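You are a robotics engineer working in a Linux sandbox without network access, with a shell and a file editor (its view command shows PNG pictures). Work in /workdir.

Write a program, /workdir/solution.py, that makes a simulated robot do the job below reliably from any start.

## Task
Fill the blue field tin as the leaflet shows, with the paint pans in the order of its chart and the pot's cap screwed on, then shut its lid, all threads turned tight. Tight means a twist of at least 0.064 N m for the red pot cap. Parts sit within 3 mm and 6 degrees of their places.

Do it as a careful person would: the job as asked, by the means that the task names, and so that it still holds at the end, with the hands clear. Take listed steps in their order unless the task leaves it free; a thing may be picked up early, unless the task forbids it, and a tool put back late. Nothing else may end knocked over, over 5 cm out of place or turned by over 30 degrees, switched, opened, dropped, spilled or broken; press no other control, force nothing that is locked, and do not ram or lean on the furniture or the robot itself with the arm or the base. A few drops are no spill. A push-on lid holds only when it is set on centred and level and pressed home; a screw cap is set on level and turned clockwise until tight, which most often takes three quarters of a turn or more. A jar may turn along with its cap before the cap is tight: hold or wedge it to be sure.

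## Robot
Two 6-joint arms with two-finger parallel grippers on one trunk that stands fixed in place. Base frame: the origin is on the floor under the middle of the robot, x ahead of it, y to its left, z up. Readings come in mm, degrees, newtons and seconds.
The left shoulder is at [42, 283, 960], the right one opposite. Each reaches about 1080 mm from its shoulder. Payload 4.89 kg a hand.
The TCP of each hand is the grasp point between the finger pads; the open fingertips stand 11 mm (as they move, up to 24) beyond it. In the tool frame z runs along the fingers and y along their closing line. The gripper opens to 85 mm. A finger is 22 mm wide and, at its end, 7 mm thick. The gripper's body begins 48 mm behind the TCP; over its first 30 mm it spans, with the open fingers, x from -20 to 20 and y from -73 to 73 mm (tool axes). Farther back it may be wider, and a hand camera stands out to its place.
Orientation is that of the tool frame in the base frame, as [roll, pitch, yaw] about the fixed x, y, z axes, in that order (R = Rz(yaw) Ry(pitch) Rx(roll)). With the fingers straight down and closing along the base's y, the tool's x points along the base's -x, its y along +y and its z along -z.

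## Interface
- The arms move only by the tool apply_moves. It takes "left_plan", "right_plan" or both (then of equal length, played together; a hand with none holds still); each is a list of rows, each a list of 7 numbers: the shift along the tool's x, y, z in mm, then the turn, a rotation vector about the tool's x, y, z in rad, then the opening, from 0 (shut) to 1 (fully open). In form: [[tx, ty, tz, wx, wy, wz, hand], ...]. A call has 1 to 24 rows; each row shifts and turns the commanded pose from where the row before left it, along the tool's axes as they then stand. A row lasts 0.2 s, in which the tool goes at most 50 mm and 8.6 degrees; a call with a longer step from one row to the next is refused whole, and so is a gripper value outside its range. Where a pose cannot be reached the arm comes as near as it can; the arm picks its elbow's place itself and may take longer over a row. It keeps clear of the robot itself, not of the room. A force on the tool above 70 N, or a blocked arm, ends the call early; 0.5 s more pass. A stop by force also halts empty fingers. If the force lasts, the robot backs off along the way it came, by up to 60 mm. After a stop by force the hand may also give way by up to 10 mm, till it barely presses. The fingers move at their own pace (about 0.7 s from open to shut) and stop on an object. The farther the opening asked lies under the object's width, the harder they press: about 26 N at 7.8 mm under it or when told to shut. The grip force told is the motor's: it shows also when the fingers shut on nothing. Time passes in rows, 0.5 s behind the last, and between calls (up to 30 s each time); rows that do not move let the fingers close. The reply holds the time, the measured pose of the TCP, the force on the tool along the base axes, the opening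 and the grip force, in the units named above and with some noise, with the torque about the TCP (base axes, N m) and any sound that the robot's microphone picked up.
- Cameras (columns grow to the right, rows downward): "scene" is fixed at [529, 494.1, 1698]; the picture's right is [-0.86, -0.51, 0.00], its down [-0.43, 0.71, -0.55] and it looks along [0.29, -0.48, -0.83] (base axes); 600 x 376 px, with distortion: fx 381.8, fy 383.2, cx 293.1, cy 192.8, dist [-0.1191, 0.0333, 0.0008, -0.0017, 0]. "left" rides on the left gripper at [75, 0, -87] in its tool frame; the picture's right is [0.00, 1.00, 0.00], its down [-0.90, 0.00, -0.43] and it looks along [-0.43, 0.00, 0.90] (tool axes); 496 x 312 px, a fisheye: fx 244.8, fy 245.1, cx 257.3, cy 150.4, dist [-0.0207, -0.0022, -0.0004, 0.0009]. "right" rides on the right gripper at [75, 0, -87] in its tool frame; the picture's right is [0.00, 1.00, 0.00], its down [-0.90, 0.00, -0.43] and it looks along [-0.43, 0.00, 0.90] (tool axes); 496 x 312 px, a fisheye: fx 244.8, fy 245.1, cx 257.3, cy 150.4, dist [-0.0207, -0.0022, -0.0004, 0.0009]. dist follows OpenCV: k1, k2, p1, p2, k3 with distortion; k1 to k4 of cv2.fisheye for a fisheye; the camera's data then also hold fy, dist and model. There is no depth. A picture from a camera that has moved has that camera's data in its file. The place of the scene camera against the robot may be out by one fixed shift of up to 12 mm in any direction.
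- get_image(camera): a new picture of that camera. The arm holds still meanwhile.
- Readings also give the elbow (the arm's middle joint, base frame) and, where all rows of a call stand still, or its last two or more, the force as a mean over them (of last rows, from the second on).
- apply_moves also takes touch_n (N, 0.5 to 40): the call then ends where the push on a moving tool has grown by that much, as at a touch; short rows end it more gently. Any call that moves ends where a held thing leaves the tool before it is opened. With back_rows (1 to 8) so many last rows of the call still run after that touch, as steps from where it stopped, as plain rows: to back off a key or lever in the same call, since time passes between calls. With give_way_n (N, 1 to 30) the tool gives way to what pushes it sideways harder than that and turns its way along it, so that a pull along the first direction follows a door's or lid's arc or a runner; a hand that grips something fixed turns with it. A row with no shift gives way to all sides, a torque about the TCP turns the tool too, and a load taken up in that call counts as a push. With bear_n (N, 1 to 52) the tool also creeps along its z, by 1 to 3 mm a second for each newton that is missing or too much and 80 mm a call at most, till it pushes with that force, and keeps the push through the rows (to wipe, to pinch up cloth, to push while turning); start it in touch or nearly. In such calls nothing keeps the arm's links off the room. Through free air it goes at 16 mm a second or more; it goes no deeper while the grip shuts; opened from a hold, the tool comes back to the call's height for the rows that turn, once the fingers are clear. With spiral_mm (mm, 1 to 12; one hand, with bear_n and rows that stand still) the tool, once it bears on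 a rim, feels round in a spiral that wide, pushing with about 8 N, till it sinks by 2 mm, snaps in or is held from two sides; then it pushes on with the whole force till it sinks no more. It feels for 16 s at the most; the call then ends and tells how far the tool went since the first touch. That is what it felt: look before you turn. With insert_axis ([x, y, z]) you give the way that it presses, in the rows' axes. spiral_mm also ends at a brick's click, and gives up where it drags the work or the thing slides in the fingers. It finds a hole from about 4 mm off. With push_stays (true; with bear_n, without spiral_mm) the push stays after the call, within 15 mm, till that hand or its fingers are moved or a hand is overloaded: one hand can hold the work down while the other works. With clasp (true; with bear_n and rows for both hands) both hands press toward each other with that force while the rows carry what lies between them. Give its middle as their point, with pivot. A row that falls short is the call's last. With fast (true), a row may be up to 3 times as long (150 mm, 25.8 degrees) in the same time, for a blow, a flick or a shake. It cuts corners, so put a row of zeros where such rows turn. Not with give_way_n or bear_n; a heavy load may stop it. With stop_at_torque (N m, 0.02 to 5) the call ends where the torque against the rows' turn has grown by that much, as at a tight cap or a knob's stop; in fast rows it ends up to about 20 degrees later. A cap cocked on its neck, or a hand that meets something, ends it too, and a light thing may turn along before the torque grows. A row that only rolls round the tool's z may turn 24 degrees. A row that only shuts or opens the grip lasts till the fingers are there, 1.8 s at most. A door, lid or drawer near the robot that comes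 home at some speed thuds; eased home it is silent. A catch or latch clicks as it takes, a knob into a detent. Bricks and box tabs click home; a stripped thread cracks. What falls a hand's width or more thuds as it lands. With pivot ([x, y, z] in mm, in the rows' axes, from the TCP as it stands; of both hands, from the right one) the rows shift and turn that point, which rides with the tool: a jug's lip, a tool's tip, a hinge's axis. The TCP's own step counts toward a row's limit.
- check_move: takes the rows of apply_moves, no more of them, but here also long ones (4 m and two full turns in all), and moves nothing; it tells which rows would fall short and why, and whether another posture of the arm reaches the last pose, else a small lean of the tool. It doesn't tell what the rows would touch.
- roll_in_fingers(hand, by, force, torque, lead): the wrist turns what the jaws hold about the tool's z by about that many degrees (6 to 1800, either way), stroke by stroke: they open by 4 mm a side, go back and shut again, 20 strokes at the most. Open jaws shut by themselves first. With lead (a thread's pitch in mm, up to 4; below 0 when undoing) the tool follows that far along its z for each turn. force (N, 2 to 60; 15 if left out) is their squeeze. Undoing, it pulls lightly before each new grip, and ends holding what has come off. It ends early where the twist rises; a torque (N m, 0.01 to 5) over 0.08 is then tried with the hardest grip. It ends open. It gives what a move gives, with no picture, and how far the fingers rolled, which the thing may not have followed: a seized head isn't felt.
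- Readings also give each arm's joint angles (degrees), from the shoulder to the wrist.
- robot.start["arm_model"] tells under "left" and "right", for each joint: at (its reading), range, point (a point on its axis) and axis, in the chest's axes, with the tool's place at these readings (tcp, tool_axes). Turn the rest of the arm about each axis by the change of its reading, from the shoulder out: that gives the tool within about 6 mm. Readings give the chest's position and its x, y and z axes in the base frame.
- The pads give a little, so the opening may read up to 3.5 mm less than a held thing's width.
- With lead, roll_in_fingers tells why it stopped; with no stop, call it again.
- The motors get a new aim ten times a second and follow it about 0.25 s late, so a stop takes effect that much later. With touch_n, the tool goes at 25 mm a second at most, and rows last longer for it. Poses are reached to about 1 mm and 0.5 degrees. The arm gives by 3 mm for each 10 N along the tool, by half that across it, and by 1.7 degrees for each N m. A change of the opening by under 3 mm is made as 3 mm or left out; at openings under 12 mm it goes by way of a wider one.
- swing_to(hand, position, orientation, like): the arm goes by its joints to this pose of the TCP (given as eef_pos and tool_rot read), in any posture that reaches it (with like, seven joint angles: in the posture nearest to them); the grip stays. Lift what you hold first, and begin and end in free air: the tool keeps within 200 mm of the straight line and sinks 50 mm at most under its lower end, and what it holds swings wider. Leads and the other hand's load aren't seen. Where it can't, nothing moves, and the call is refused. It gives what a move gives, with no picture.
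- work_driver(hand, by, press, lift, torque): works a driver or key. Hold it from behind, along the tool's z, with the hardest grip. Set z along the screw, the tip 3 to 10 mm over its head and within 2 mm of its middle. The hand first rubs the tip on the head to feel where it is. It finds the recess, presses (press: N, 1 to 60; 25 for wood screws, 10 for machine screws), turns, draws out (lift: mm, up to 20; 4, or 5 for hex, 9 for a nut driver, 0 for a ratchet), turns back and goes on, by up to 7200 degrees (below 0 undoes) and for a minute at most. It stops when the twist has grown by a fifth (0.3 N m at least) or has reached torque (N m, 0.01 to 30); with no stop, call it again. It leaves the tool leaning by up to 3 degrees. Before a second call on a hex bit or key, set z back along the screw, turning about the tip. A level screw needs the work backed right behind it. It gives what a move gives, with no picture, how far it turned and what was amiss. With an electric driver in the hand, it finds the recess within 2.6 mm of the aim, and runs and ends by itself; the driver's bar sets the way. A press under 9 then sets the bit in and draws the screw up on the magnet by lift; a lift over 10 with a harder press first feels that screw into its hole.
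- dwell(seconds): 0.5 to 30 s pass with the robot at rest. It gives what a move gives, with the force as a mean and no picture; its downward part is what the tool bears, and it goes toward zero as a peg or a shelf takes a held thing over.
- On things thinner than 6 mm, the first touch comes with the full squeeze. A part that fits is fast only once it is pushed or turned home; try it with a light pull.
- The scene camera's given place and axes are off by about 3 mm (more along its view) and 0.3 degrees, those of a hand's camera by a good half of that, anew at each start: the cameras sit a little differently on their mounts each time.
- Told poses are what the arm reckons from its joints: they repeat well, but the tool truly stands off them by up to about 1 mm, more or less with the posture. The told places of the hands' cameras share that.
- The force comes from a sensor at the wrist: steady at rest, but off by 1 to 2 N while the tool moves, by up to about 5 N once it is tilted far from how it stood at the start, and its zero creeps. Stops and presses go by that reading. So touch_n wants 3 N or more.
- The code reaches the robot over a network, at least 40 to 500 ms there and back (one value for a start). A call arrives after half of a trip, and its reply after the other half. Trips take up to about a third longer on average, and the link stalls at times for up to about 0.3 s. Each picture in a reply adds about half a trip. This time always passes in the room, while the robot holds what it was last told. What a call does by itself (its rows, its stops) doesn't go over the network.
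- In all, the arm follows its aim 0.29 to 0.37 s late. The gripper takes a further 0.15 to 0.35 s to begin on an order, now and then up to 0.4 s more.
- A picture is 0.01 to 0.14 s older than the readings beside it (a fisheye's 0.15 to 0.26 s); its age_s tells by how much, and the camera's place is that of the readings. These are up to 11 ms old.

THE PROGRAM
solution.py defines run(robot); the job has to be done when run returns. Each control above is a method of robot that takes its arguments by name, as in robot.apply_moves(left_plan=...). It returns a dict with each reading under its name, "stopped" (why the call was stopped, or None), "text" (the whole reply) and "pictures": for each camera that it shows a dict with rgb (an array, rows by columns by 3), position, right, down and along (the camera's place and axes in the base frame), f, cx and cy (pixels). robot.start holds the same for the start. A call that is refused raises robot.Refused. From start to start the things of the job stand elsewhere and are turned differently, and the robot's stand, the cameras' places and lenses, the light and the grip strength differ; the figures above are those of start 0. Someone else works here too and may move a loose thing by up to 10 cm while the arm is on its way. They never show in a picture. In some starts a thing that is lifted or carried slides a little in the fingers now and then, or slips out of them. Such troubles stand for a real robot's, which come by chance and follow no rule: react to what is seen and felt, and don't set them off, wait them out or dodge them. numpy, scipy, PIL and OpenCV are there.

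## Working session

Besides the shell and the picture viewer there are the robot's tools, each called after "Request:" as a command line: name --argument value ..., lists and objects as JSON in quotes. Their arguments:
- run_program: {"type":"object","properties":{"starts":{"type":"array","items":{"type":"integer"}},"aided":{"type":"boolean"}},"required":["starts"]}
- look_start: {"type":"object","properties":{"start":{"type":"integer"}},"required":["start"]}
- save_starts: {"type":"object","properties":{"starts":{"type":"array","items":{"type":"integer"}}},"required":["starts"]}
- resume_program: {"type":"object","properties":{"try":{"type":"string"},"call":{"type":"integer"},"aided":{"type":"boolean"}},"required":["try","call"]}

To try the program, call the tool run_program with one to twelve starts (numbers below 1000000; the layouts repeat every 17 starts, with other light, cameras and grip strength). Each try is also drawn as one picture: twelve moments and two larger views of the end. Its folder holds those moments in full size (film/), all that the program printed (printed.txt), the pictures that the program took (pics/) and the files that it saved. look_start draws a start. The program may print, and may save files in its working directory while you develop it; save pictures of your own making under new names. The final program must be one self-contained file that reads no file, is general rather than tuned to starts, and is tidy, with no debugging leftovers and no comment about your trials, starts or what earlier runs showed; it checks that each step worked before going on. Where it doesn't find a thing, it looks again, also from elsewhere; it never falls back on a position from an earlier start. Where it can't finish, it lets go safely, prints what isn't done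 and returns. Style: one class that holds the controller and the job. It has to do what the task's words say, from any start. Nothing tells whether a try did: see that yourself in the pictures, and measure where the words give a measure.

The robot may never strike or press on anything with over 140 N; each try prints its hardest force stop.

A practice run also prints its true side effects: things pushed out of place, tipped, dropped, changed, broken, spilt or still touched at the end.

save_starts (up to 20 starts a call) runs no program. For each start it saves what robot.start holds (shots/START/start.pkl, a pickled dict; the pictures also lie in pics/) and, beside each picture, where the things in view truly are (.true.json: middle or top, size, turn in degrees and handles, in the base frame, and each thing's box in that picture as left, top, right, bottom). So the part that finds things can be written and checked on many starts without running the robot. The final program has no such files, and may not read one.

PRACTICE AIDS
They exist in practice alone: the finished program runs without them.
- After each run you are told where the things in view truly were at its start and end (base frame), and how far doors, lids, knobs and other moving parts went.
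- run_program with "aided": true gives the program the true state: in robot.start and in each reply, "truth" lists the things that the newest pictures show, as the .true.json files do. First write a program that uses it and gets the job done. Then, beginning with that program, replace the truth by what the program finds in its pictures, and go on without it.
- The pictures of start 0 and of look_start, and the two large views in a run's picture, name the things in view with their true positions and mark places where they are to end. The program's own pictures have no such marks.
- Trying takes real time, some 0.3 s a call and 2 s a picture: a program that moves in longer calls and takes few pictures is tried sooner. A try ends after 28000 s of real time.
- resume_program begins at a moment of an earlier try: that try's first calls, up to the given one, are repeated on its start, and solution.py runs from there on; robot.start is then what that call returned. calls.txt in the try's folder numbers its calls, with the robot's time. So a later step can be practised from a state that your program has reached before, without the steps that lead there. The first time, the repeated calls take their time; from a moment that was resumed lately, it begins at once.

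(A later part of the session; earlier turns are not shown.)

View /workdir/my/a.png

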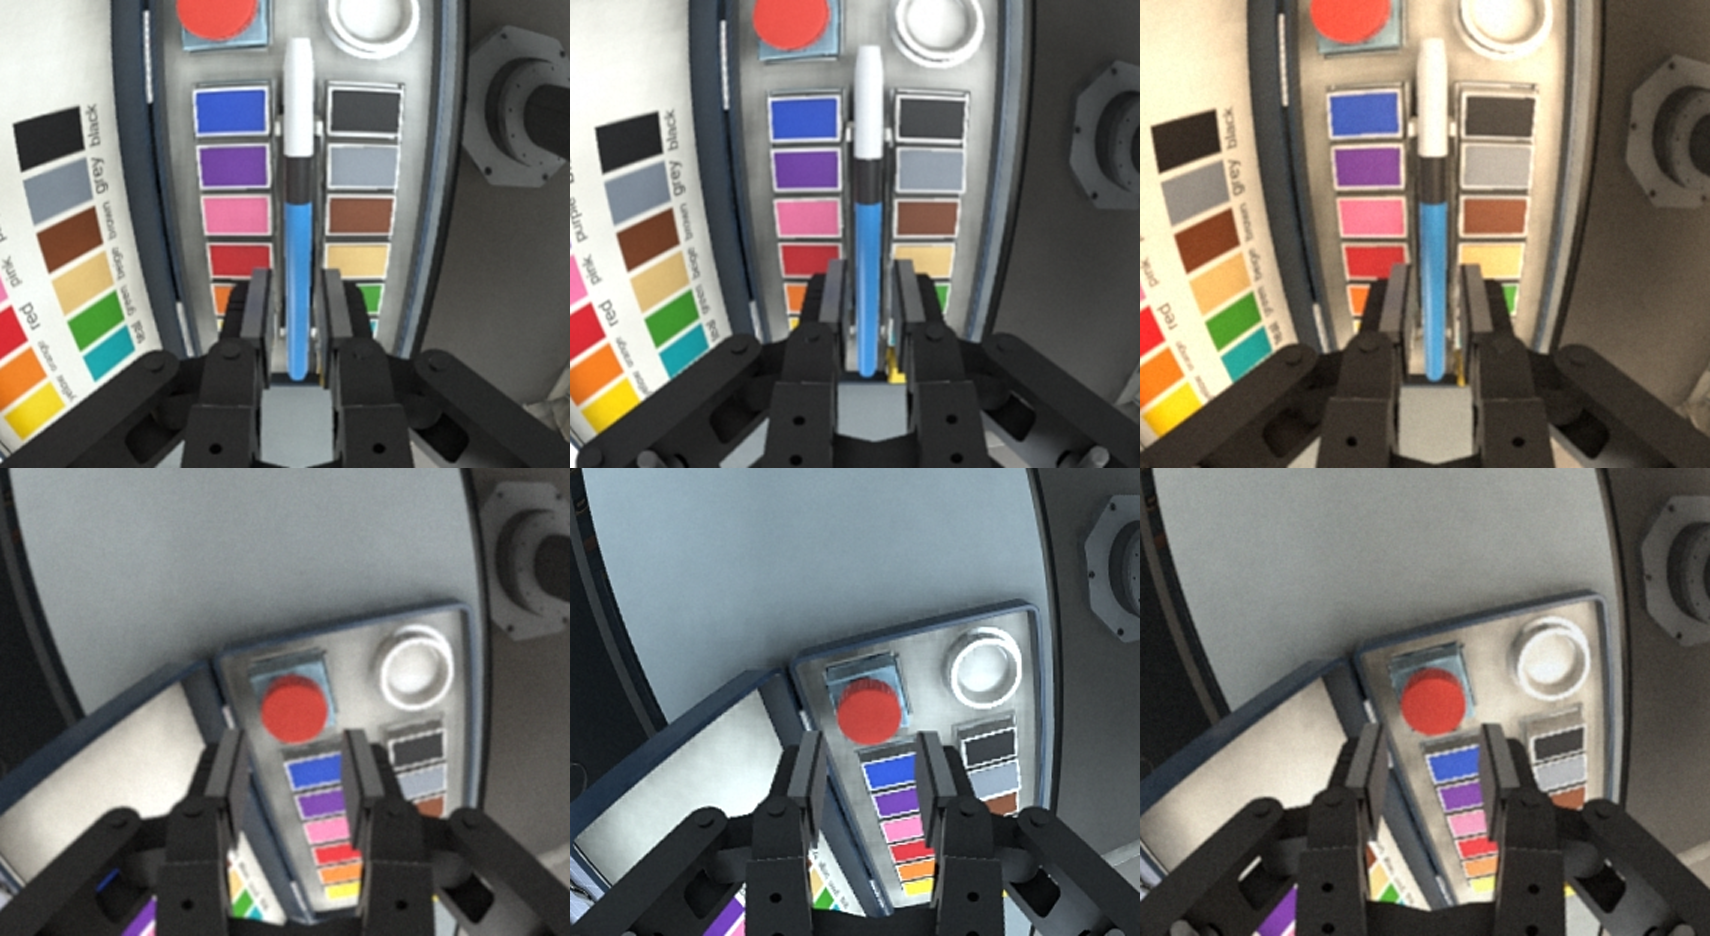

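```bash
cd /workdir && ls && wc -l src/*.py && cat src/core.py
```

```text
build.sh
my
pics
runs
shots
solution.py
src
start0
  635 src/core.py
   38 src/dev.py
   17 src/dev0.py
  626 src/job.py
   90 src/job0.py
 1406 total
import itertools
from types import SimpleNamespace

import cv2
import numpy as np
from scipy import ndimage
from scipy.optimize import linear_sum_assignment
from scipy.spatial.transform import Rotation

X, Y, Z = np.eye(3)


def turn(axis, degrees):
    return Rotation.from_rotvec(np.radians(degrees) * np.asarray(axis, float)).as_matrix()


def pose(position=(0, 0, 0), rotation=np.eye(3)):
    T = np.eye(4)
    T[:3, :3], T[:3, 3] = rotation, position
    return T


def inverse(T):
    return pose(-T[:3, 3] @ T[:3, :3], T[:3, :3].T)


def apply(T, points):
    return np.asarray(points, float) @ T[:3, :3].T + T[:3, 3]


def shifted(T, shift):
    return pose(T[:3, 3] + shift, T[:3, :3])


def unit(v):
    return v / (np.linalg.norm(v, axis=-1, keepdims=True) + 1e-12)


def twist(d):
    """The pose made of a shift (mm) and a rotation vector (degrees)."""
    return pose(d[:3], turn(d[3:], 1))


def untwist(T):
    return np.r_[T[:3, 3], Rotation.from_matrix(T[:3, :3]).as_rotvec(degrees=True)]


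def yaw_of(T):
    return np.degrees(np.arctan2(T[1, 0] - T[0, 1], T[0, 0] + T[1, 1]))


def tilt_of(T):
    return np.degrees(np.arccos(np.clip(T[2, 2], -1, 1)))


def rectangle(a, b, x=0, y=0):
    return np.array([[a, b], [-a, b], [-a, -b], [a, -b]], float) + [x, y]


def circle(r):
    t = np.radians(np.arange(0, 360, 10))
    return r * np.c_[np.cos(t), np.sin(t)]


def edge_rows(point, tangent, outward, face, other_face, colour):
    columns = [point, tangent, outward, face, other_face, colour]
    return np.hstack([np.broadcast_to(c, (len(point), np.shape(c)[-1])) for c in columns])


def loop(polygon, z, step, margin):
    points, tangents = [], []
    for a, b in zip(polygon, np.roll(polygon, -1, 0)):
        length = np.linalg.norm(b - a)
        n = max(1, int((length - 2 * margin) / step))
        for k in range(n):
            points.append([*((a + b) / 2 + unit(b - a) * step * (k - (n - 1) / 2)), z])
            tangents.append([*unit(b - a), 0])
    return np.array(points), np.array(tangents), np.cross(tangents, Z)


def patch(polygon, z, colour, step=2.0, margin=1.0):
    return edge_rows(*loop(polygon, z, step, margin), Z, 0 * Z, colour)


def solid(polygon, z0, z1, colour, step=2.0, margin=1.0):
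    rows = []
    for z, face in ((z0, -Z), (z1, Z)):
        point, tangent, out = loop(polygon, z, step, margin)
        rows.append(edge_rows(point, tangent, out + face, face, out, colour))
    sides = np.cross(unit(np.c_[np.roll(polygon, -1, 0) - polygon, np.zeros(len(polygon))]), Z)
    before = np.roll(sides, 1, 0)
    for z in np.arange(z0 + margin + step / 2, z1 - margin, step):
        rows.append(edge_rows(np.c_[polygon, np.full(len(polygon), z)], Z, sides + before, sides, before, colour))
    return np.vstack(rows)


def hollow(polygon, z0, z1, colour, step=2.0, margin=1.0):
    point, tangent, out = loop(polygon, z0, step, margin)
    return np.vstack([edge_rows(point, tangent, out, -out, 0 * Z, colour),
                      edge_rows(point + (z1 - z0) * Z, tangent, out, out, 0 * Z, colour)])


def placed(T, edges):
    moved = edges.copy()
    moved[:, :15] = (edges[:, :15].reshape(-1, 3) @ T[:3, :3].T).reshape(-1, 15)
    moved[:, :3] += T[:3, 3]
    return moved


WHITE = np.array([0, 0, 0, 1.0])
BRIGHT = np.array([1, 1, 1, 0]) / 3
YELLOW = np.array([0.5, 0.5, -1, 0])
RED = np.array([1, -0.5, -0.5, 0])
BLUE = np.array([-1, 0, 1.0, 0])


def project(view, points):
    c = apply(inverse(view.camera), points)
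    r = np.hypot(c[..., 0], c[..., 1]) + 1e-9
    t = np.arctan2(r, c[..., 2])
    bent = t * (1 + np.polyval([*view.dist[::-1], 0], t * t))
    return c[..., :2] * (bent / r)[..., None] * view.focal + view.centre


def sample(image, pixels):
    pixels = np.asarray(pixels, np.float32)
    return cv2.remap(image, pixels[..., 0], pixels[..., 1], cv2.INTER_LINEAR)


def hidden(points, eye, boxes, margin=1.0):
    """Tells for each point whether one of the boxes lies between it and the eye."""
    boxes = np.reshape(boxes, (-1, 15))
    axes, half = boxes[:, 3:12].reshape(-1, 3, 3), boxes[:, 12:] + margin
    start = np.einsum("bij,bj->bi", axes, eye - boxes[:, :3])
    way = ((points - eye) @ axes.reshape(-1, 3).T).reshape(*points.shape[:-1], len(boxes), 3) + 1e-9
    middle, span = -start / way, half / np.abs(way)
    return ((middle - span).max(-1) < np.minimum((middle + span).min(-1), 1)).any(-1)


def in_sight(view, points, blocks=()):
    pixels = project(view, points)
    return (sample(view.mask, np.atleast_3d(pixels.T).T).reshape(points.shape[:-1]) > 0.99) & ~hidden(
        points, view.camera[:3, 3], blocks)


def match(view, edges, reach, blocks=()):
    """Looks across each visible edge point for the expected colour step, about `reach` pixels to each side."""
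    point, tangent, outward, face, other = (edges[:, k:k + 3] for k in range(0, 15, 3))
    sight = view.camera[:3, 3] - point
    seen = (((face * sight).sum(1) > 0) != ((other * sight).sum(1) > 0)) & in_sight(view, point, blocks)
    if not seen.any():
        return np.zeros((0, 3)), np.zeros((0, 3)), np.zeros(0), np.zeros(0)
    point, sight = point[seen], sight[seen]
    normal = unit(np.cross(tangent[seen], sight))
    normal *= np.sign((normal * outward[seen]).sum(1))[:, None]
    pixel = np.linalg.norm(sight, axis=1) / view.focal[0]
    n = int(np.ceil(4 * reach)) + 2
    steps = np.arange(-n, n + 1) / 2
    ends = project(view, np.stack([point, point + normal * pixel[:, None]], 1))
    line = ends[:, :1] + steps[:, None] * (ends[:, 1:] - ends[:, :1])
    profile = (sample(view.image, line) * edges[seen, None, 15:]).sum(2)
    fall = profile[:, :-2] - profile[:, 2:]
    inner = fall[:, 1:-1]
    peak = (inner > fall[:, :-2]) & (inner >= fall[:, 2:])
    rating = np.sqrt(np.maximum(inner, 0)) * peak * np.exp(-0.5 * (steps[2:-2] / reach) ** 2)
    k = rating.argmax(1)
    a, b, c = (fall[np.arange(len(k)), k + j] for j in range(3))
    offset = steps[2:-2][k] + 0.25 * np.clip((a - c) / np.minimum(a - 2 * b + c, -1e-6), -1, 1)
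    trust = np.clip((b - 2.5) / 6, 0, 1) * (rating.max(1) > 0)
    return point, normal / pixel[:, None], offset, trust


def fit(edges, start, views, spread, reaches=(4, 3, 2, 1.5, 1, 1), blocks=(), axes=None):
    """Fits an edge model to pictures. `spread` tells how far each of the six coordinates may stray from `start`,
    along the given axes (the base's if none). The support is the share of the edges that is truly there."""
    frame = pose(start[:3, 3], np.eye(3) if axes is None else axes)
    T, local, stiff = frame, inverse(frame) @ start, 1 / np.square(spread)
    for reach in reaches:
        model = placed(T @ local, edges)
        point, normal, offset, trust = map(np.concatenate, zip(*(match(v, model, reach, blocks) for v in views)))
        if len(point) < 12:
            return SimpleNamespace(pose=start, support=0.0, evidence=-np.inf)
        point, normal = (point - T[:3, 3]) @ frame[:3, :3], normal @ frame[:3, :3]
        J = np.c_[normal, np.radians(np.cross(point, normal))]
        away = inverse(frame) @ T
        d = robust_step(J, offset, trust, reach, stiff, untwist(away))
        T = frame @ pose(away[:3, 3] + d[:3], turn(d[3:], 1) @ away[:3, :3])
    good = trust * np.exp(-0.5 * ((offset - J @ d) / 0.8) ** 2)
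    return SimpleNamespace(pose=T @ local, support=good.mean(), evidence=(good - 0.45).sum())


def box(x0, x1, y0, y1, z0, z1, T=np.eye(4)):
    low, high = np.array([x0, y0, z0], float), np.array([x1, y1, z1], float)
    return np.r_[apply(T, (low + high) / 2), T[:3, :3].T.ravel(), np.abs(high - low) / 2]


def moved_boxes(T, boxes):
    boxes = np.array(boxes, float).reshape(-1, 15)
    boxes[:, :12] = (boxes[:, :12].reshape(-1, 3) @ T[:3, :3].T).reshape(-1, 12)
    boxes[:, :3] += T[:3, 3]
    return boxes


def fingertip(width):
    return np.sqrt(57.15 ** 2 - ((width - 10) / 2) ** 2) - 32.7


def gripper_boxes(width):
    a, t = width / 2, fingertip(width)
    boxes = []
    for s in (1, -1):
        boxes += [box(-11, 11, s * a, s * (a + 7.3), t - 37.5, t),
                  box(-8, 8, s * (a + 7), s * (a + 13.5), t - 37.5, t - 6),
                  box(-15, 15, s * a, s * (a + 24), t - 56, t - 33),
                  box(-15, 15, s * a, s * (a + 34), t - 60, t - 41)]
    return np.array(boxes + [box(-20, 20, -a - 40, a + 40, -60, t - 55), box(-20, 20, -73, 73, -85, -55),
                             box(-38, 38, -38, 38, -150, -70), box(-57, -30, -18, 18, -122, -82),
                             box(30, 99, -20, 20, -120, -78), box(-48, 48, -48, 48, -300, -140)])


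def masked(view, boxes, mask, grow=2):
    mask = mask.copy()
    signs = np.array([s for s in itertools.product((-1, 0, 1), repeat=3)])
    for b in boxes:
        outline = project(view, b[:3] + (signs * b[12:]) @ b[3:12].reshape(3, 3))
        hull = cv2.convexHull(np.round(outline).astype(np.int32))
        cv2.fillConvexPoly(mask, hull, 0)
        cv2.polylines(mask, [hull], True, 0, 2 * grow + 1)
    return mask


def camera_pose(picture):
    axes = np.array([picture["right"], picture["down"], picture["along"]]).T
    return pose(picture["position"], Rotation.from_matrix(axes).as_matrix())


def make_view(picture, tool, width, error=np.eye(4)):
    rgb = np.asarray(picture["rgb"])
    told = camera_pose(picture)
    smooth = cv2.GaussianBlur(rgb.astype(np.float32), (0, 0), 0.6)
    view = SimpleNamespace(
        rgb=rgb, image=np.dstack([smooth, smooth.min(2)]), told=told, camera=told, tool=tool,
        dist=np.array(picture["dist"]), focal=np.array([picture["f"], picture["fy"]]),
        centre=np.array([picture["cx"], picture["cy"]]))
    view.camera = tool @ error @ inverse(tool) @ told
    rows, columns = np.indices(rgb.shape[:2])
    view.frame = (np.hypot(columns - view.centre[0], rows - view.centre[1]) < view.focal[0]).astype(np.float32)
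    view.frame[:3] = view.frame[-3:] = view.frame[:, :3] = view.frame[:, -3:] = 0
    view.mask = masked(view, moved_boxes(tool, gripper_boxes(width)[:8]), view.frame)
    return view


def gap(A, B):
    """A lower bound of the distance between two sets of boxes; below 0 where they overlap."""
    d = B[None, :, :3] - A[:, None, :3]
    Ra, Rb = A[:, 3:12].reshape(-1, 3, 3), B[:, 3:12].reshape(-1, 3, 3)
    C = np.abs(np.einsum("aik,bjk->abij", Ra, Rb))
    along_a = np.abs(np.einsum("aik,abk->abi", Ra, d)) - A[:, None, 12:] - np.einsum("abij,bj->abi", C, B[:, 12:])
    along_b = np.abs(np.einsum("bjk,abk->abj", Rb, d)) - B[None, :, 12:] - np.einsum("abij,ai->abj", C, A[:, 12:])
    return np.maximum(along_a.max(2), along_b.max(2)).min()


DOWN = np.diag([-1.0, 1.0, -1.0])


def downward(position, yaw=0.0):
    return pose(position, turn(Z, yaw) @ DOWN)


def lean_and_yaw(T):
    z = T[:3, 2]
    lean = unit(np.cross(-Z, z)) * np.degrees(np.arccos(np.clip(-z[2], -1, 1)))
    return lean, yaw_of(turn(lean, -1) @ T[:3, :3] @ DOWN)


def between(A, B, step, degrees=8.0):
    (lean_a, yaw_a), (lean_b, yaw_b) = lean_and_yaw(A), lean_and_yaw(B)
    angle = np.linalg.norm(lean_b - lean_a) + abs(yaw_b - yaw_a)
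    n = max(1, int(np.ceil(max(np.linalg.norm(B[:3, 3] - A[:3, 3]) / step, angle / degrees))))
    return [pose(A[:3, 3] + s * (B[:3, 3] - A[:3, 3]),
                 turn(lean_a + s * (lean_b - lean_a), 1) @ turn(Z, yaw_a + s * (yaw_b - yaw_a)) @ DOWN)
            for s in np.arange(1, n + 1) / n]


FLOOR, CELL_TOP, WALL_TOP = 4.0, 8.0, 13.5
HINGE = np.array([62.5, 0, 14.0])
LID_OPEN = 118.0


def lid_pose(degrees):
    return pose(HINGE, turn(Y, degrees))


SWATCHES = [(x, 12.25 + 22.6 * (2.5 - k), 19.75) for x in (-93.9, -39.6) for k in range(6)]


def tin_edges():
    outside = solid(rectangle(61.3, 116.2), 0.8, WALL_TOP, -WHITE, 5, 8)
    chart = np.vstack([patch(rectangle(16.1, 9.5, x, y), z, -WHITE, 9, 1) for x, y, z in SWATCHES])
    chart[:, 9:12] *= -1
    return np.vstack([hollow(rectangle(58.4, 113.5), FLOOR, WALL_TOP, WHITE, 5, 8), outside[outside[:, 0] < 60],
                      placed(lid_pose(LID_OPEN), chart)])


TIN_EDGES = tin_edges()


def grid(T, xs, ys, z):
    x, y = np.meshgrid(xs, ys, indexing="ij")
    return apply(T, np.stack([x, y, np.full(x.shape, z)], -1))


def seen_at(view, points, blocks=()):
    """The picture's colours at a grid of points, and which of the points are in sight."""
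    return sample(view.image, project(view, points)), in_sight(view, points, blocks)


def find_tin(view, height):
    eye = view.camera[:3, 3]
    xs, ys = eye[0] + np.arange(-100, 500, 2.0), eye[1] + np.arange(-450, 450, 2.0)
    image, valid = seen_at(view, grid(np.eye(4), xs, ys, height))
    white = ndimage.gaussian_filter(image[..., 3], 1) * valid
    best = SimpleNamespace(pose=None, support=0.0)
    for level in np.percentile(white[valid], 98) * np.array([0.5, 0.6, 0.7, 0.8, 0.9]):
        labels, count = ndimage.label(ndimage.binary_opening(white > level))
        for k in np.flatnonzero(np.bincount(labels.ravel())[1:] > 1500) + 1:
            (i, j), (a, b), angle = cv2.minAreaRect(np.argwhere(labels == k).astype(np.float32))
            if a > b:
                a, b, angle = b, a, angle + 90
            scale = 113 / b
            if not (0.7 < scale < 1.4 and 45 < a * scale < 70):
                continue
            middle = eye + scale * (np.array([xs[0] + 2 * i, ys[0] + 2 * j, height]) - eye)
            start = pose(middle - FLOOR * Z, turn(Z, (angle + 90) % 180 - 90))
            found = fit(TIN_EDGES, start, [view], [20, 20, 30, 0.01, 0.01, 10], (5, 4, 3, 2, 1.5, 1, 1))
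            best = max(best, found, key=lambda f: f.support)
    return best


def calibrate(views, tin, height_known):
    """Finds the tin's pose and how the hand camera truly sits, from several views by that camera."""
    x = np.zeros(10)
    stiff = 1 / np.square([9, 9, 0.01 if height_known else 9, 3, 2, 2, 3 if height_known else 0.01, 0.2, 0.2, 0.2])
    for reach in (5, 4, 3, 2, 1.5, 1, 1, None):
        T, error = shifted(tin, x[:3]) @ pose(rotation=turn(Z, x[3])), twist(x[4:])
        for view in views:
            view.camera = view.tool @ error @ inverse(view.tool) @ view.told
        if reach is None:
            return T, error, float(np.mean(trust * np.exp(-0.5 * (offset / 0.7) ** 2)))
        found = []
        for view in views:
            point, normal, offset, trust = match(view, placed(T, TIN_EDGES), reach)
            in_tool = normal @ view.tool[:3, :3]
            found.append((np.c_[normal, np.radians(np.cross(point - T[:3, 3], normal)[:, 2]), -in_tool,
                                -np.radians(np.cross(apply(inverse(view.tool), point), in_tool))], offset, trust))
        J, offset, trust = (np.concatenate(c) for c in zip(*found))
        x = x + robust_step(J, offset, trust, reach, stiff, x)


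def robust_step(J, offset, trust, reach, stiff, away):
    d = np.zeros(len(stiff))
    for scale in (2 * reach, reach, 0.6 * reach):
        w = trust / (1 + ((offset - J @ d) / scale) ** 2) ** 2 / reach ** 2
        d = np.linalg.solve((J.T * w) @ J + np.diag(stiff), J.T @ (w * offset) - stiff * away)
    return d


def lid_boxes(T):
    return [box(-124, -1, -116.5, 116.5, 19.5, 22.5, T), box(-124, -1, 113, 116.5, 0, 22.5, T),
            box(-124, -1, -116.5, -113, 0, 22.5, T), box(-127, -120, -116.5, 116.5, -4, 22.5, T),
            box(-4.5, 1.5, -116.5, 116.5, -1.5, 22.5, T)]


def brush_edges():
    along_x = pose([0, 0, 5.5], turn(Y, 90))
    rows = []
    for z0, z1, colour in ((-20, 80, BLUE), (-76, -40, WHITE)):
        barrel = solid(circle(5.5), z0, z1, colour, 5, 0)
        rows.append(barrel[barrel[:, 5] > 0.5])
    for z, way, colour in ((85, 1, BLUE), (-20, -1, BLUE), (-40, 1, WHITE)):
        point, tangent, out = loop(circle(5.5), z, 2, 0)
        rows.append(edge_rows(point, tangent, way * Z, out, 0 * Z, colour))
    return placed(along_x, np.vstack(rows))


ON_SIDE, ON_END, UPSIDE_DOWN = turn(X, 90), turn(Y, 90), turn(X, 180)


def make_kind(size, turns, attitudes, reach_down, squeeze, *edges):
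    """A kind of part. Its frame lies in its middle, with x along its length. `turns` is how often it looks the same in
    one turn about z (0 if round), `attitudes` are the ways it can lie other than upright, `reach_down` is how far
    below its middle the fingertips go and `squeeze` how far under its width they are told to shut."""
    half = np.array(size) / 2
    return SimpleNamespace(size=2 * half, turns=turns, attitudes=attitudes, reach_down=reach_down, squeeze=squeeze,
                           edges=placed(pose(-half[2] * Z), np.vstack(edges)), box=box(*np.c_[-half, half].ravel()),
                           alike=[pose(rotation=turn(Z, a)) for a in range(0, 360, 360 // (turns or 24))])


KINDS = {
    "pan": make_kind((30, 19, 13), 2, (ON_SIDE, ON_END, UPSIDE_DOWN), 0.3, 6,
                     patch(rectangle(13.75, 8.25), 12.5, -WHITE), solid(rectangle(15.1, 9.6), 0.8, 13, WHITE)),
    "sponge": make_kind((32, 22, 16), 2, (ON_SIDE, ON_END), 1.5, 4,
                        solid(rectangle(16.1, 11.1), 0.8, 15.3, YELLOW, 2, 2)),
    "dish": make_kind((36, 36, 14), 0, (), 0.8, 6, solid(circle(18.1), 0.8, 14, WHITE), patch(circle(15.3), 14, -WHITE)),
    "pot": make_kind((32, 32, 24), 4, (ON_SIDE,), 5.5, 6,
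                     solid(rectangle(16.1, 16.1), 0.6, 15.6, BLUE, 2, 2), patch(circle(8.75), 24, -BRIGHT)),
    "cap": make_kind((28, 28, 12), 0, (ON_SIDE,), 2.0, 6, solid(circle(14), 0.3, 11.7, RED)),
    "brush": make_kind((170, 11, 11), 1, (), 3.0, 6, brush_edges()),
}
MAT_THICKNESS = 8.0


def half_height(kind, rotation):
    half, up = KINDS[kind].size / 2, np.abs(rotation[2])
    return half @ up if KINDS[kind].turns else half[2] * up[2] + half[0] * np.hypot(*up[:2])


def mat_colour(view, mat, blocks):
    """The mat's colour in a view, which serves as that view's grey card; None if too little of it shows."""
    xs, ys = (np.arange(6 - h, h - 6, 6.0) for h in mat.half)
    points = grid(mat.pose, xs, ys, 0)
    image, valid = seen_at(view, points, blocks)
    valid &= np.linalg.norm(points - view.camera[:3, 3], axis=2) < 1.5 * (view.camera[2, 3] - mat.pose[2, 3])
    return np.percentile(image[valid], 60, axis=0)[:3] if valid.sum() > 40 else None


def tint(ratio):
    return np.linalg.norm(ratio - ratio.mean(-1, keepdims=True), axis=-1)


def find_mat(views, tin, blocks):
    """The middle of the mat's top and its half sizes."""
    xs, ys = np.arange(-250, 350, 2.0), np.arange(-600, 600, 2.0)
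    points = grid(tin, xs, ys, 0)
    votes = np.zeros(points.shape[:2])
    for view in views:
        image, valid = seen_at(view, points, blocks)
        ratio = cv2.blur(image[..., :3], (3, 3)) / view.mat
        like = (tint(ratio) < 0.09) & (np.abs(ratio.mean(2) - 1) < 0.33)
        votes += valid * (like - 0.5) / np.square(points - view.camera[:3, 3]).sum(2) ** 2
    labels, _ = ndimage.label(ndimage.binary_opening(votes > 0, np.ones((9, 9))))
    beside = np.unique(labels[np.abs(xs) < 50][:, np.abs(ys) < 200])
    cells = 2 * np.argwhere(np.isin(labels, beside[beside > 0])) + [xs[0], ys[0]]
    boxes = []
    for angle in np.arange(-15, 15, 0.5):
        low, high = np.percentile(cells @ turn(Z, angle)[:2, :2], [1, 99], axis=0)
        boxes.append((np.prod(high - low), angle, (low + high) / 2, (high - low) / 2))
    _, angle, middle, half = min(boxes, key=lambda b: b[0])
    rough = tin @ pose(rotation=turn(Z, angle)) @ pose([*middle, 0])
    rim, limits = patch(rectangle(*(half + [3, 6])), 0, BRIGHT, 6, 10), []
    for way in (X, Y, -X, -Y):
        side = placed(rough, rim[rim[:, 6:9] @ way > 0.9])
        found = [match(view, side, 8, blocks) for view in views]
        point, normal, offset, trust = map(np.concatenate, zip(*found))
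        places = (apply(inverse(rough), point) @ way + offset / (normal @ rough[:3, :3] @ way))[trust > 0.9]
        limits.append(np.median(places) if len(places) > 8 else np.abs(way[:2]) @ half)
    ahead, behind = np.reshape(limits, (2, 2))
    return SimpleNamespace(pose=rough @ pose([*(ahead - behind) / 2, 0]), half=(ahead + behind) / 2)


def over_edge(mat, points):
    """How far points lie outside the mat's outline (below 0 inside)."""
    return (np.abs(apply(inverse(mat.pose), points)[..., :2]) - mat.half).max(-1)


def on_level(view, points, z):
    """Where the lines of sight through the points meet the height z."""
    eye = view.camera[:3, 3]
    return eye + (points - eye) * ((z - eye[2]) / (points[..., 2] - eye[2]))[..., None]


def stand_out(view, mat, points, blocks):
    """Maps of the places where something stands out from the mat or from the dark table."""
    image, valid = seen_at(view, points, blocks)
    ratio = image[..., :3] / view.mat
    light, outside = ratio.mean(2), over_edge(mat, on_level(view, points, mat.pose[2, 3]))
    coloured = (tint(ratio) > 0.13) & (ratio.max(2) > 0.55)
    bare = valid & (outside < -4) & ~coloured & (np.abs(light - 1.05) < 0.2)
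    ground = (cv2.GaussianBlur(light * bare, (0, 0), 20) + 1e-3) / (cv2.GaussianBlur(1.0 * bare, (0, 0), 20) + 1e-3)
    ridge = cv2.morphologyEx(light, cv2.MORPH_TOPHAT, np.ones((7, 7)))
    painted = coloured | ((outside < -4) & (light < 0.5))
    bright = painted | (light > 1.1 * ground) | ((ridge > 0.1) & (light > 0.9))
    for found in (bright | ((outside > 4) & (light > 0.6)), bright, painted):
        found = ndimage.binary_fill_holes(ndimage.binary_closing(found & valid, np.ones((3, 3))))
        yield ndimage.binary_opening(found, np.ones((5, 5)))


def spots(view, mat, xs, ys, blocks):
    """The middles, directions and sizes of the patches that may be parts."""
    points = grid(mat.pose, xs, ys, 6)
    for found in stand_out(view, mat, points, blocks):
        labels, count = ndimage.label(found)
        for k in range(1, count + 1):
            middle, (a, b), angle = cv2.minAreaRect(points[labels == k][:, :2].astype(np.float32))
            yield SimpleNamespace(view=view, point=np.array([*middle, points[0, 0, 2]]), yaw=angle + 90 * (a < b),
                                  length=max(a, b), width=min(a, b))


def guesses(kind, spot, mat):
    """Poses in which a part could be lying at a spot: flat, toppled, or slanting over the mat's edge."""
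    local = apply(inverse(mat.pose), spot.point)[:2]
    axis = np.argmax(np.abs(local) - mat.half)
    outside, outward = over_edge(mat, spot.point), mat.pose[:3, axis] * np.sign(local[axis])
    levels = [0] if outside < 4 else [0, -MAT_THICKNESS] if outside < 10 else [-MAT_THICKNESS]
    upright = [turn(Z, spot.yaw + a) for a in range(0, 360 // (KINDS[kind].turns or 8), 45)]
    toppled = [turn(Z, spot.yaw + a) @ R for R in KINDS[kind].attitudes for a in range(0, 360, 90)]
    lying = list(itertools.product(upright + toppled, levels))
    if -10 < outside < 28:
        lying += [(turn(np.cross(Z, outward), a) @ R, -MAT_THICKNESS) for R in upright for a in (18, 36)]
    for R, level in lying:
        yield pose(on_level(spot.view, spot.point, mat.pose[2, 3] + level + half_height(kind, R)), R)


def brush_guesses(spot, mat):
    for yaw, back, level in itertools.product((0, 180), (0, 22, 32), (11.5, 5.5, -2.5)):
        R = turn(Z, spot.yaw + yaw)
        yield pose(on_level(spot.view, spot.point, mat.pose[2, 3] + level) - back * R[:, 0], R)


def colour_at(view, points, normal, blocks=()):
    """The colour of a small flat area relative to the mat's, and a weight for how well the view shows it."""
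    sight = view.camera[:3, 3] - points.mean((0, 1))
    image, valid = seen_at(view, points, blocks)
    if view.mat is None or valid.mean() < 0.6:
        return np.zeros(3), 0.0
    weight = max(0, unit(sight) @ normal - 0.3) * (150 / np.linalg.norm(sight)) ** 2
    return np.median(image[valid][:, :3], axis=0) / view.mat, weight


def face_colour(T, z, facing, views, blocks=()):
    """The colour round the point z on the z axis of T, or None where no view shows it."""
    points = grid(T, np.linspace(-6, 6, 5), np.linspace(-4, 4, 5), z)
    colours, weights = zip(*(colour_at(view, points, facing * T[:3, 2], blocks) for view in views))
    return np.average(colours, axis=0, weights=weights) if sum(weights) > 0.03 else None


def colour_gap(paint, swatch):
    """How unlike a pan's paint is to a swatch of the chart; paint shines a little."""
    if paint is None:
        return 2.5
    swatch = swatch + 0.09
    return np.hypot(np.linalg.norm(unit(paint) - unit(swatch)) / 0.07, np.log(paint.sum() / swatch.sum()) / 0.2)


def recognise(kind, starts, views, blocks):
    """The best fit of a kind of part from among several rough poses."""
    edges = KINDS[kind].edges

    def rated(found):
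        if tilt_of(found.pose) > 60:
            found.evidence -= 5
            base = face_colour(found.pose, -6, -1, views, blocks) if kind == "pan" else None
            if base is not None and (tint(base) > 0.15 or base.mean() < 0.8):
                found.evidence -= 40
        return found

    rough = [rated(fit(edges, T, views, [4, 4, 1, 3, 3, 12], (4, 2.5, 1.5), blocks)) for T in starts]
    rough.sort(key=lambda f: f.evidence)
    found = max((rated(fit(edges, f.pose, views, [3, 3, 2, 5, 5, 8], (2, 1.5, 1, 1), blocks)) for f in rough[-3:]),
                key=lambda f: f.evidence)
    found.kind, found.paint = kind, face_colour(found.pose, 6, 1, views, blocks)
    return found


def rests(kind, T, mat):
    """The ways in which a part at about this pose can be lying: each a pose, and whether that is flat."""
    R, outside = T[:3, :3], over_edge(mat, T[:3, 3])
    up = np.argmax(np.abs(R[2]))
    up = R[:, up] * np.sign(R[2, up])
    slant = np.degrees(np.arccos(min(1, up[2])))
    level = turn(unit(np.cross(up, Z)), slant) @ R
    corners = np.array(list(itertools.product((-0.5, 0.5), repeat=3))) * KINDS[kind].size
    overlap = -over_edge(mat, apply(T, corners)).min()
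    for rotation, ground, possible in ((level, 0, slant < 25 and outside < 5),
                                       (level, -MAT_THICKNESS, slant < 25 and outside > 5 and overlap < 8),
                                       (R, -MAT_THICKNESS, slant > 5 and outside > -3 and overlap > -2)):
        if possible:
            yield pose([*T[:2, 3], mat.pose[2, 3] + ground + half_height(kind, rotation)], rotation), rotation is level


def leaflet_boxes(views, mat, blocks):
    """Boxes for the leaflet, where its white foot shows on the slope behind the mat."""
    slope = mat.pose @ pose([mat.half[0] + 16, 0, -MAT_THICKNESS], turn(Y, -52))
    ys = np.arange(-600, 600, 10.0)
    points = grid(slope, np.arange(4, 20, 3.0), ys, 0)
    white = np.zeros(len(ys), bool)
    for view in views:
        image, valid = seen_at(view, points, blocks)
        white |= (valid & (image[..., 3] > view.mat.mean())).mean(0) > 0.7
    ys = ys[ndimage.binary_opening(white, np.ones(5))]
    return [box(-5, 320, ys.min() - 40, ys.max() + 40, -60, 5, slope)] if len(ys) else []


def tin_boxes():
    walls = [box(58.4 * s, 61.3 * s, -116.2, 116.2, 0, WALL_TOP) for s in (1, -1)]
    walls += [box(-61.3, 61.3, 113.5 * s, 116.2 * s, 0, WALL_TOP) for s in (1, -1)]
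    cradles = [box(-9.5, 9.5, y - 2.5, y + 2.5, 0, 23.5) for y in (61.9, -38.3)]
    return np.array([box(-59, 59, -114, 114, 0, CELL_TOP), *walls, *cradles, *lid_boxes(lid_pose(LID_OPEN))])


TIN_BOXES = tin_boxes()
POT_PLACE = (29, -87.3)


def make_slots():
    """The places in the tin, in the leaflet's order."""
    def slot(name, kind, x, y, bottom=FLOOR, yaw=0):
        return SimpleNamespace(name=name, kind=kind, thing=None, swatch=None,
                               pose=pose([x, y, bottom + KINDS[kind].size[2] / 2], turn(Z, yaw)))

    pans = [slot(f"paint pan {k + 1}", "pan", 27.05 if k < 6 else -27.05, 12.15 + 22.62 * (2.5 - k % 6))
            for k in range(12)]
    return pans + [slot("sponge", "sponge", -30, 98.5), slot("dish", "dish", -29.6, -87.3),
                   slot("pot", "pot", *POT_PLACE), slot("cap", "cap", *POT_PLACE, 24.5),
                   slot("brush", "brush", 0, 12, 14.8, 90)]


def grasps(kind, crosswise):
    """Ways to hold a part: a cost, the tool's pose in the part's frame and the width between the fingers."""
    k = KINDS[kind]
    axes = [1] if kind == "brush" else [0, 1] if crosswise and k.turns == 2 else [0]
    shifts = (0, 4, -4, 8.5, -8.5) if k.turns else (0,)
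    for axis, flip, lean, shift, depth in itertools.product(
            axes, (0, 180) if kind == "brush" else (0,), range(-180, 180, 10), shifts, (0, -2, 2)):
        width = k.size[axis]
        tips = pose(-k.reach_down * Z, turn(Z, 90 - 90 * axis + flip) @ turn(Y, lean) @ DOWN)
        yield 0.3 * abs(shift) + abs(depth), tips @ pose([shift, 0, depth - fingertip(width)]), width


def lean_of(T):
    return np.degrees(np.arccos(np.clip(-T[2, 2], -1, 1)))


def backed_off(T, distance):
    return shifted(T, -distance * T[:3, 2])
```

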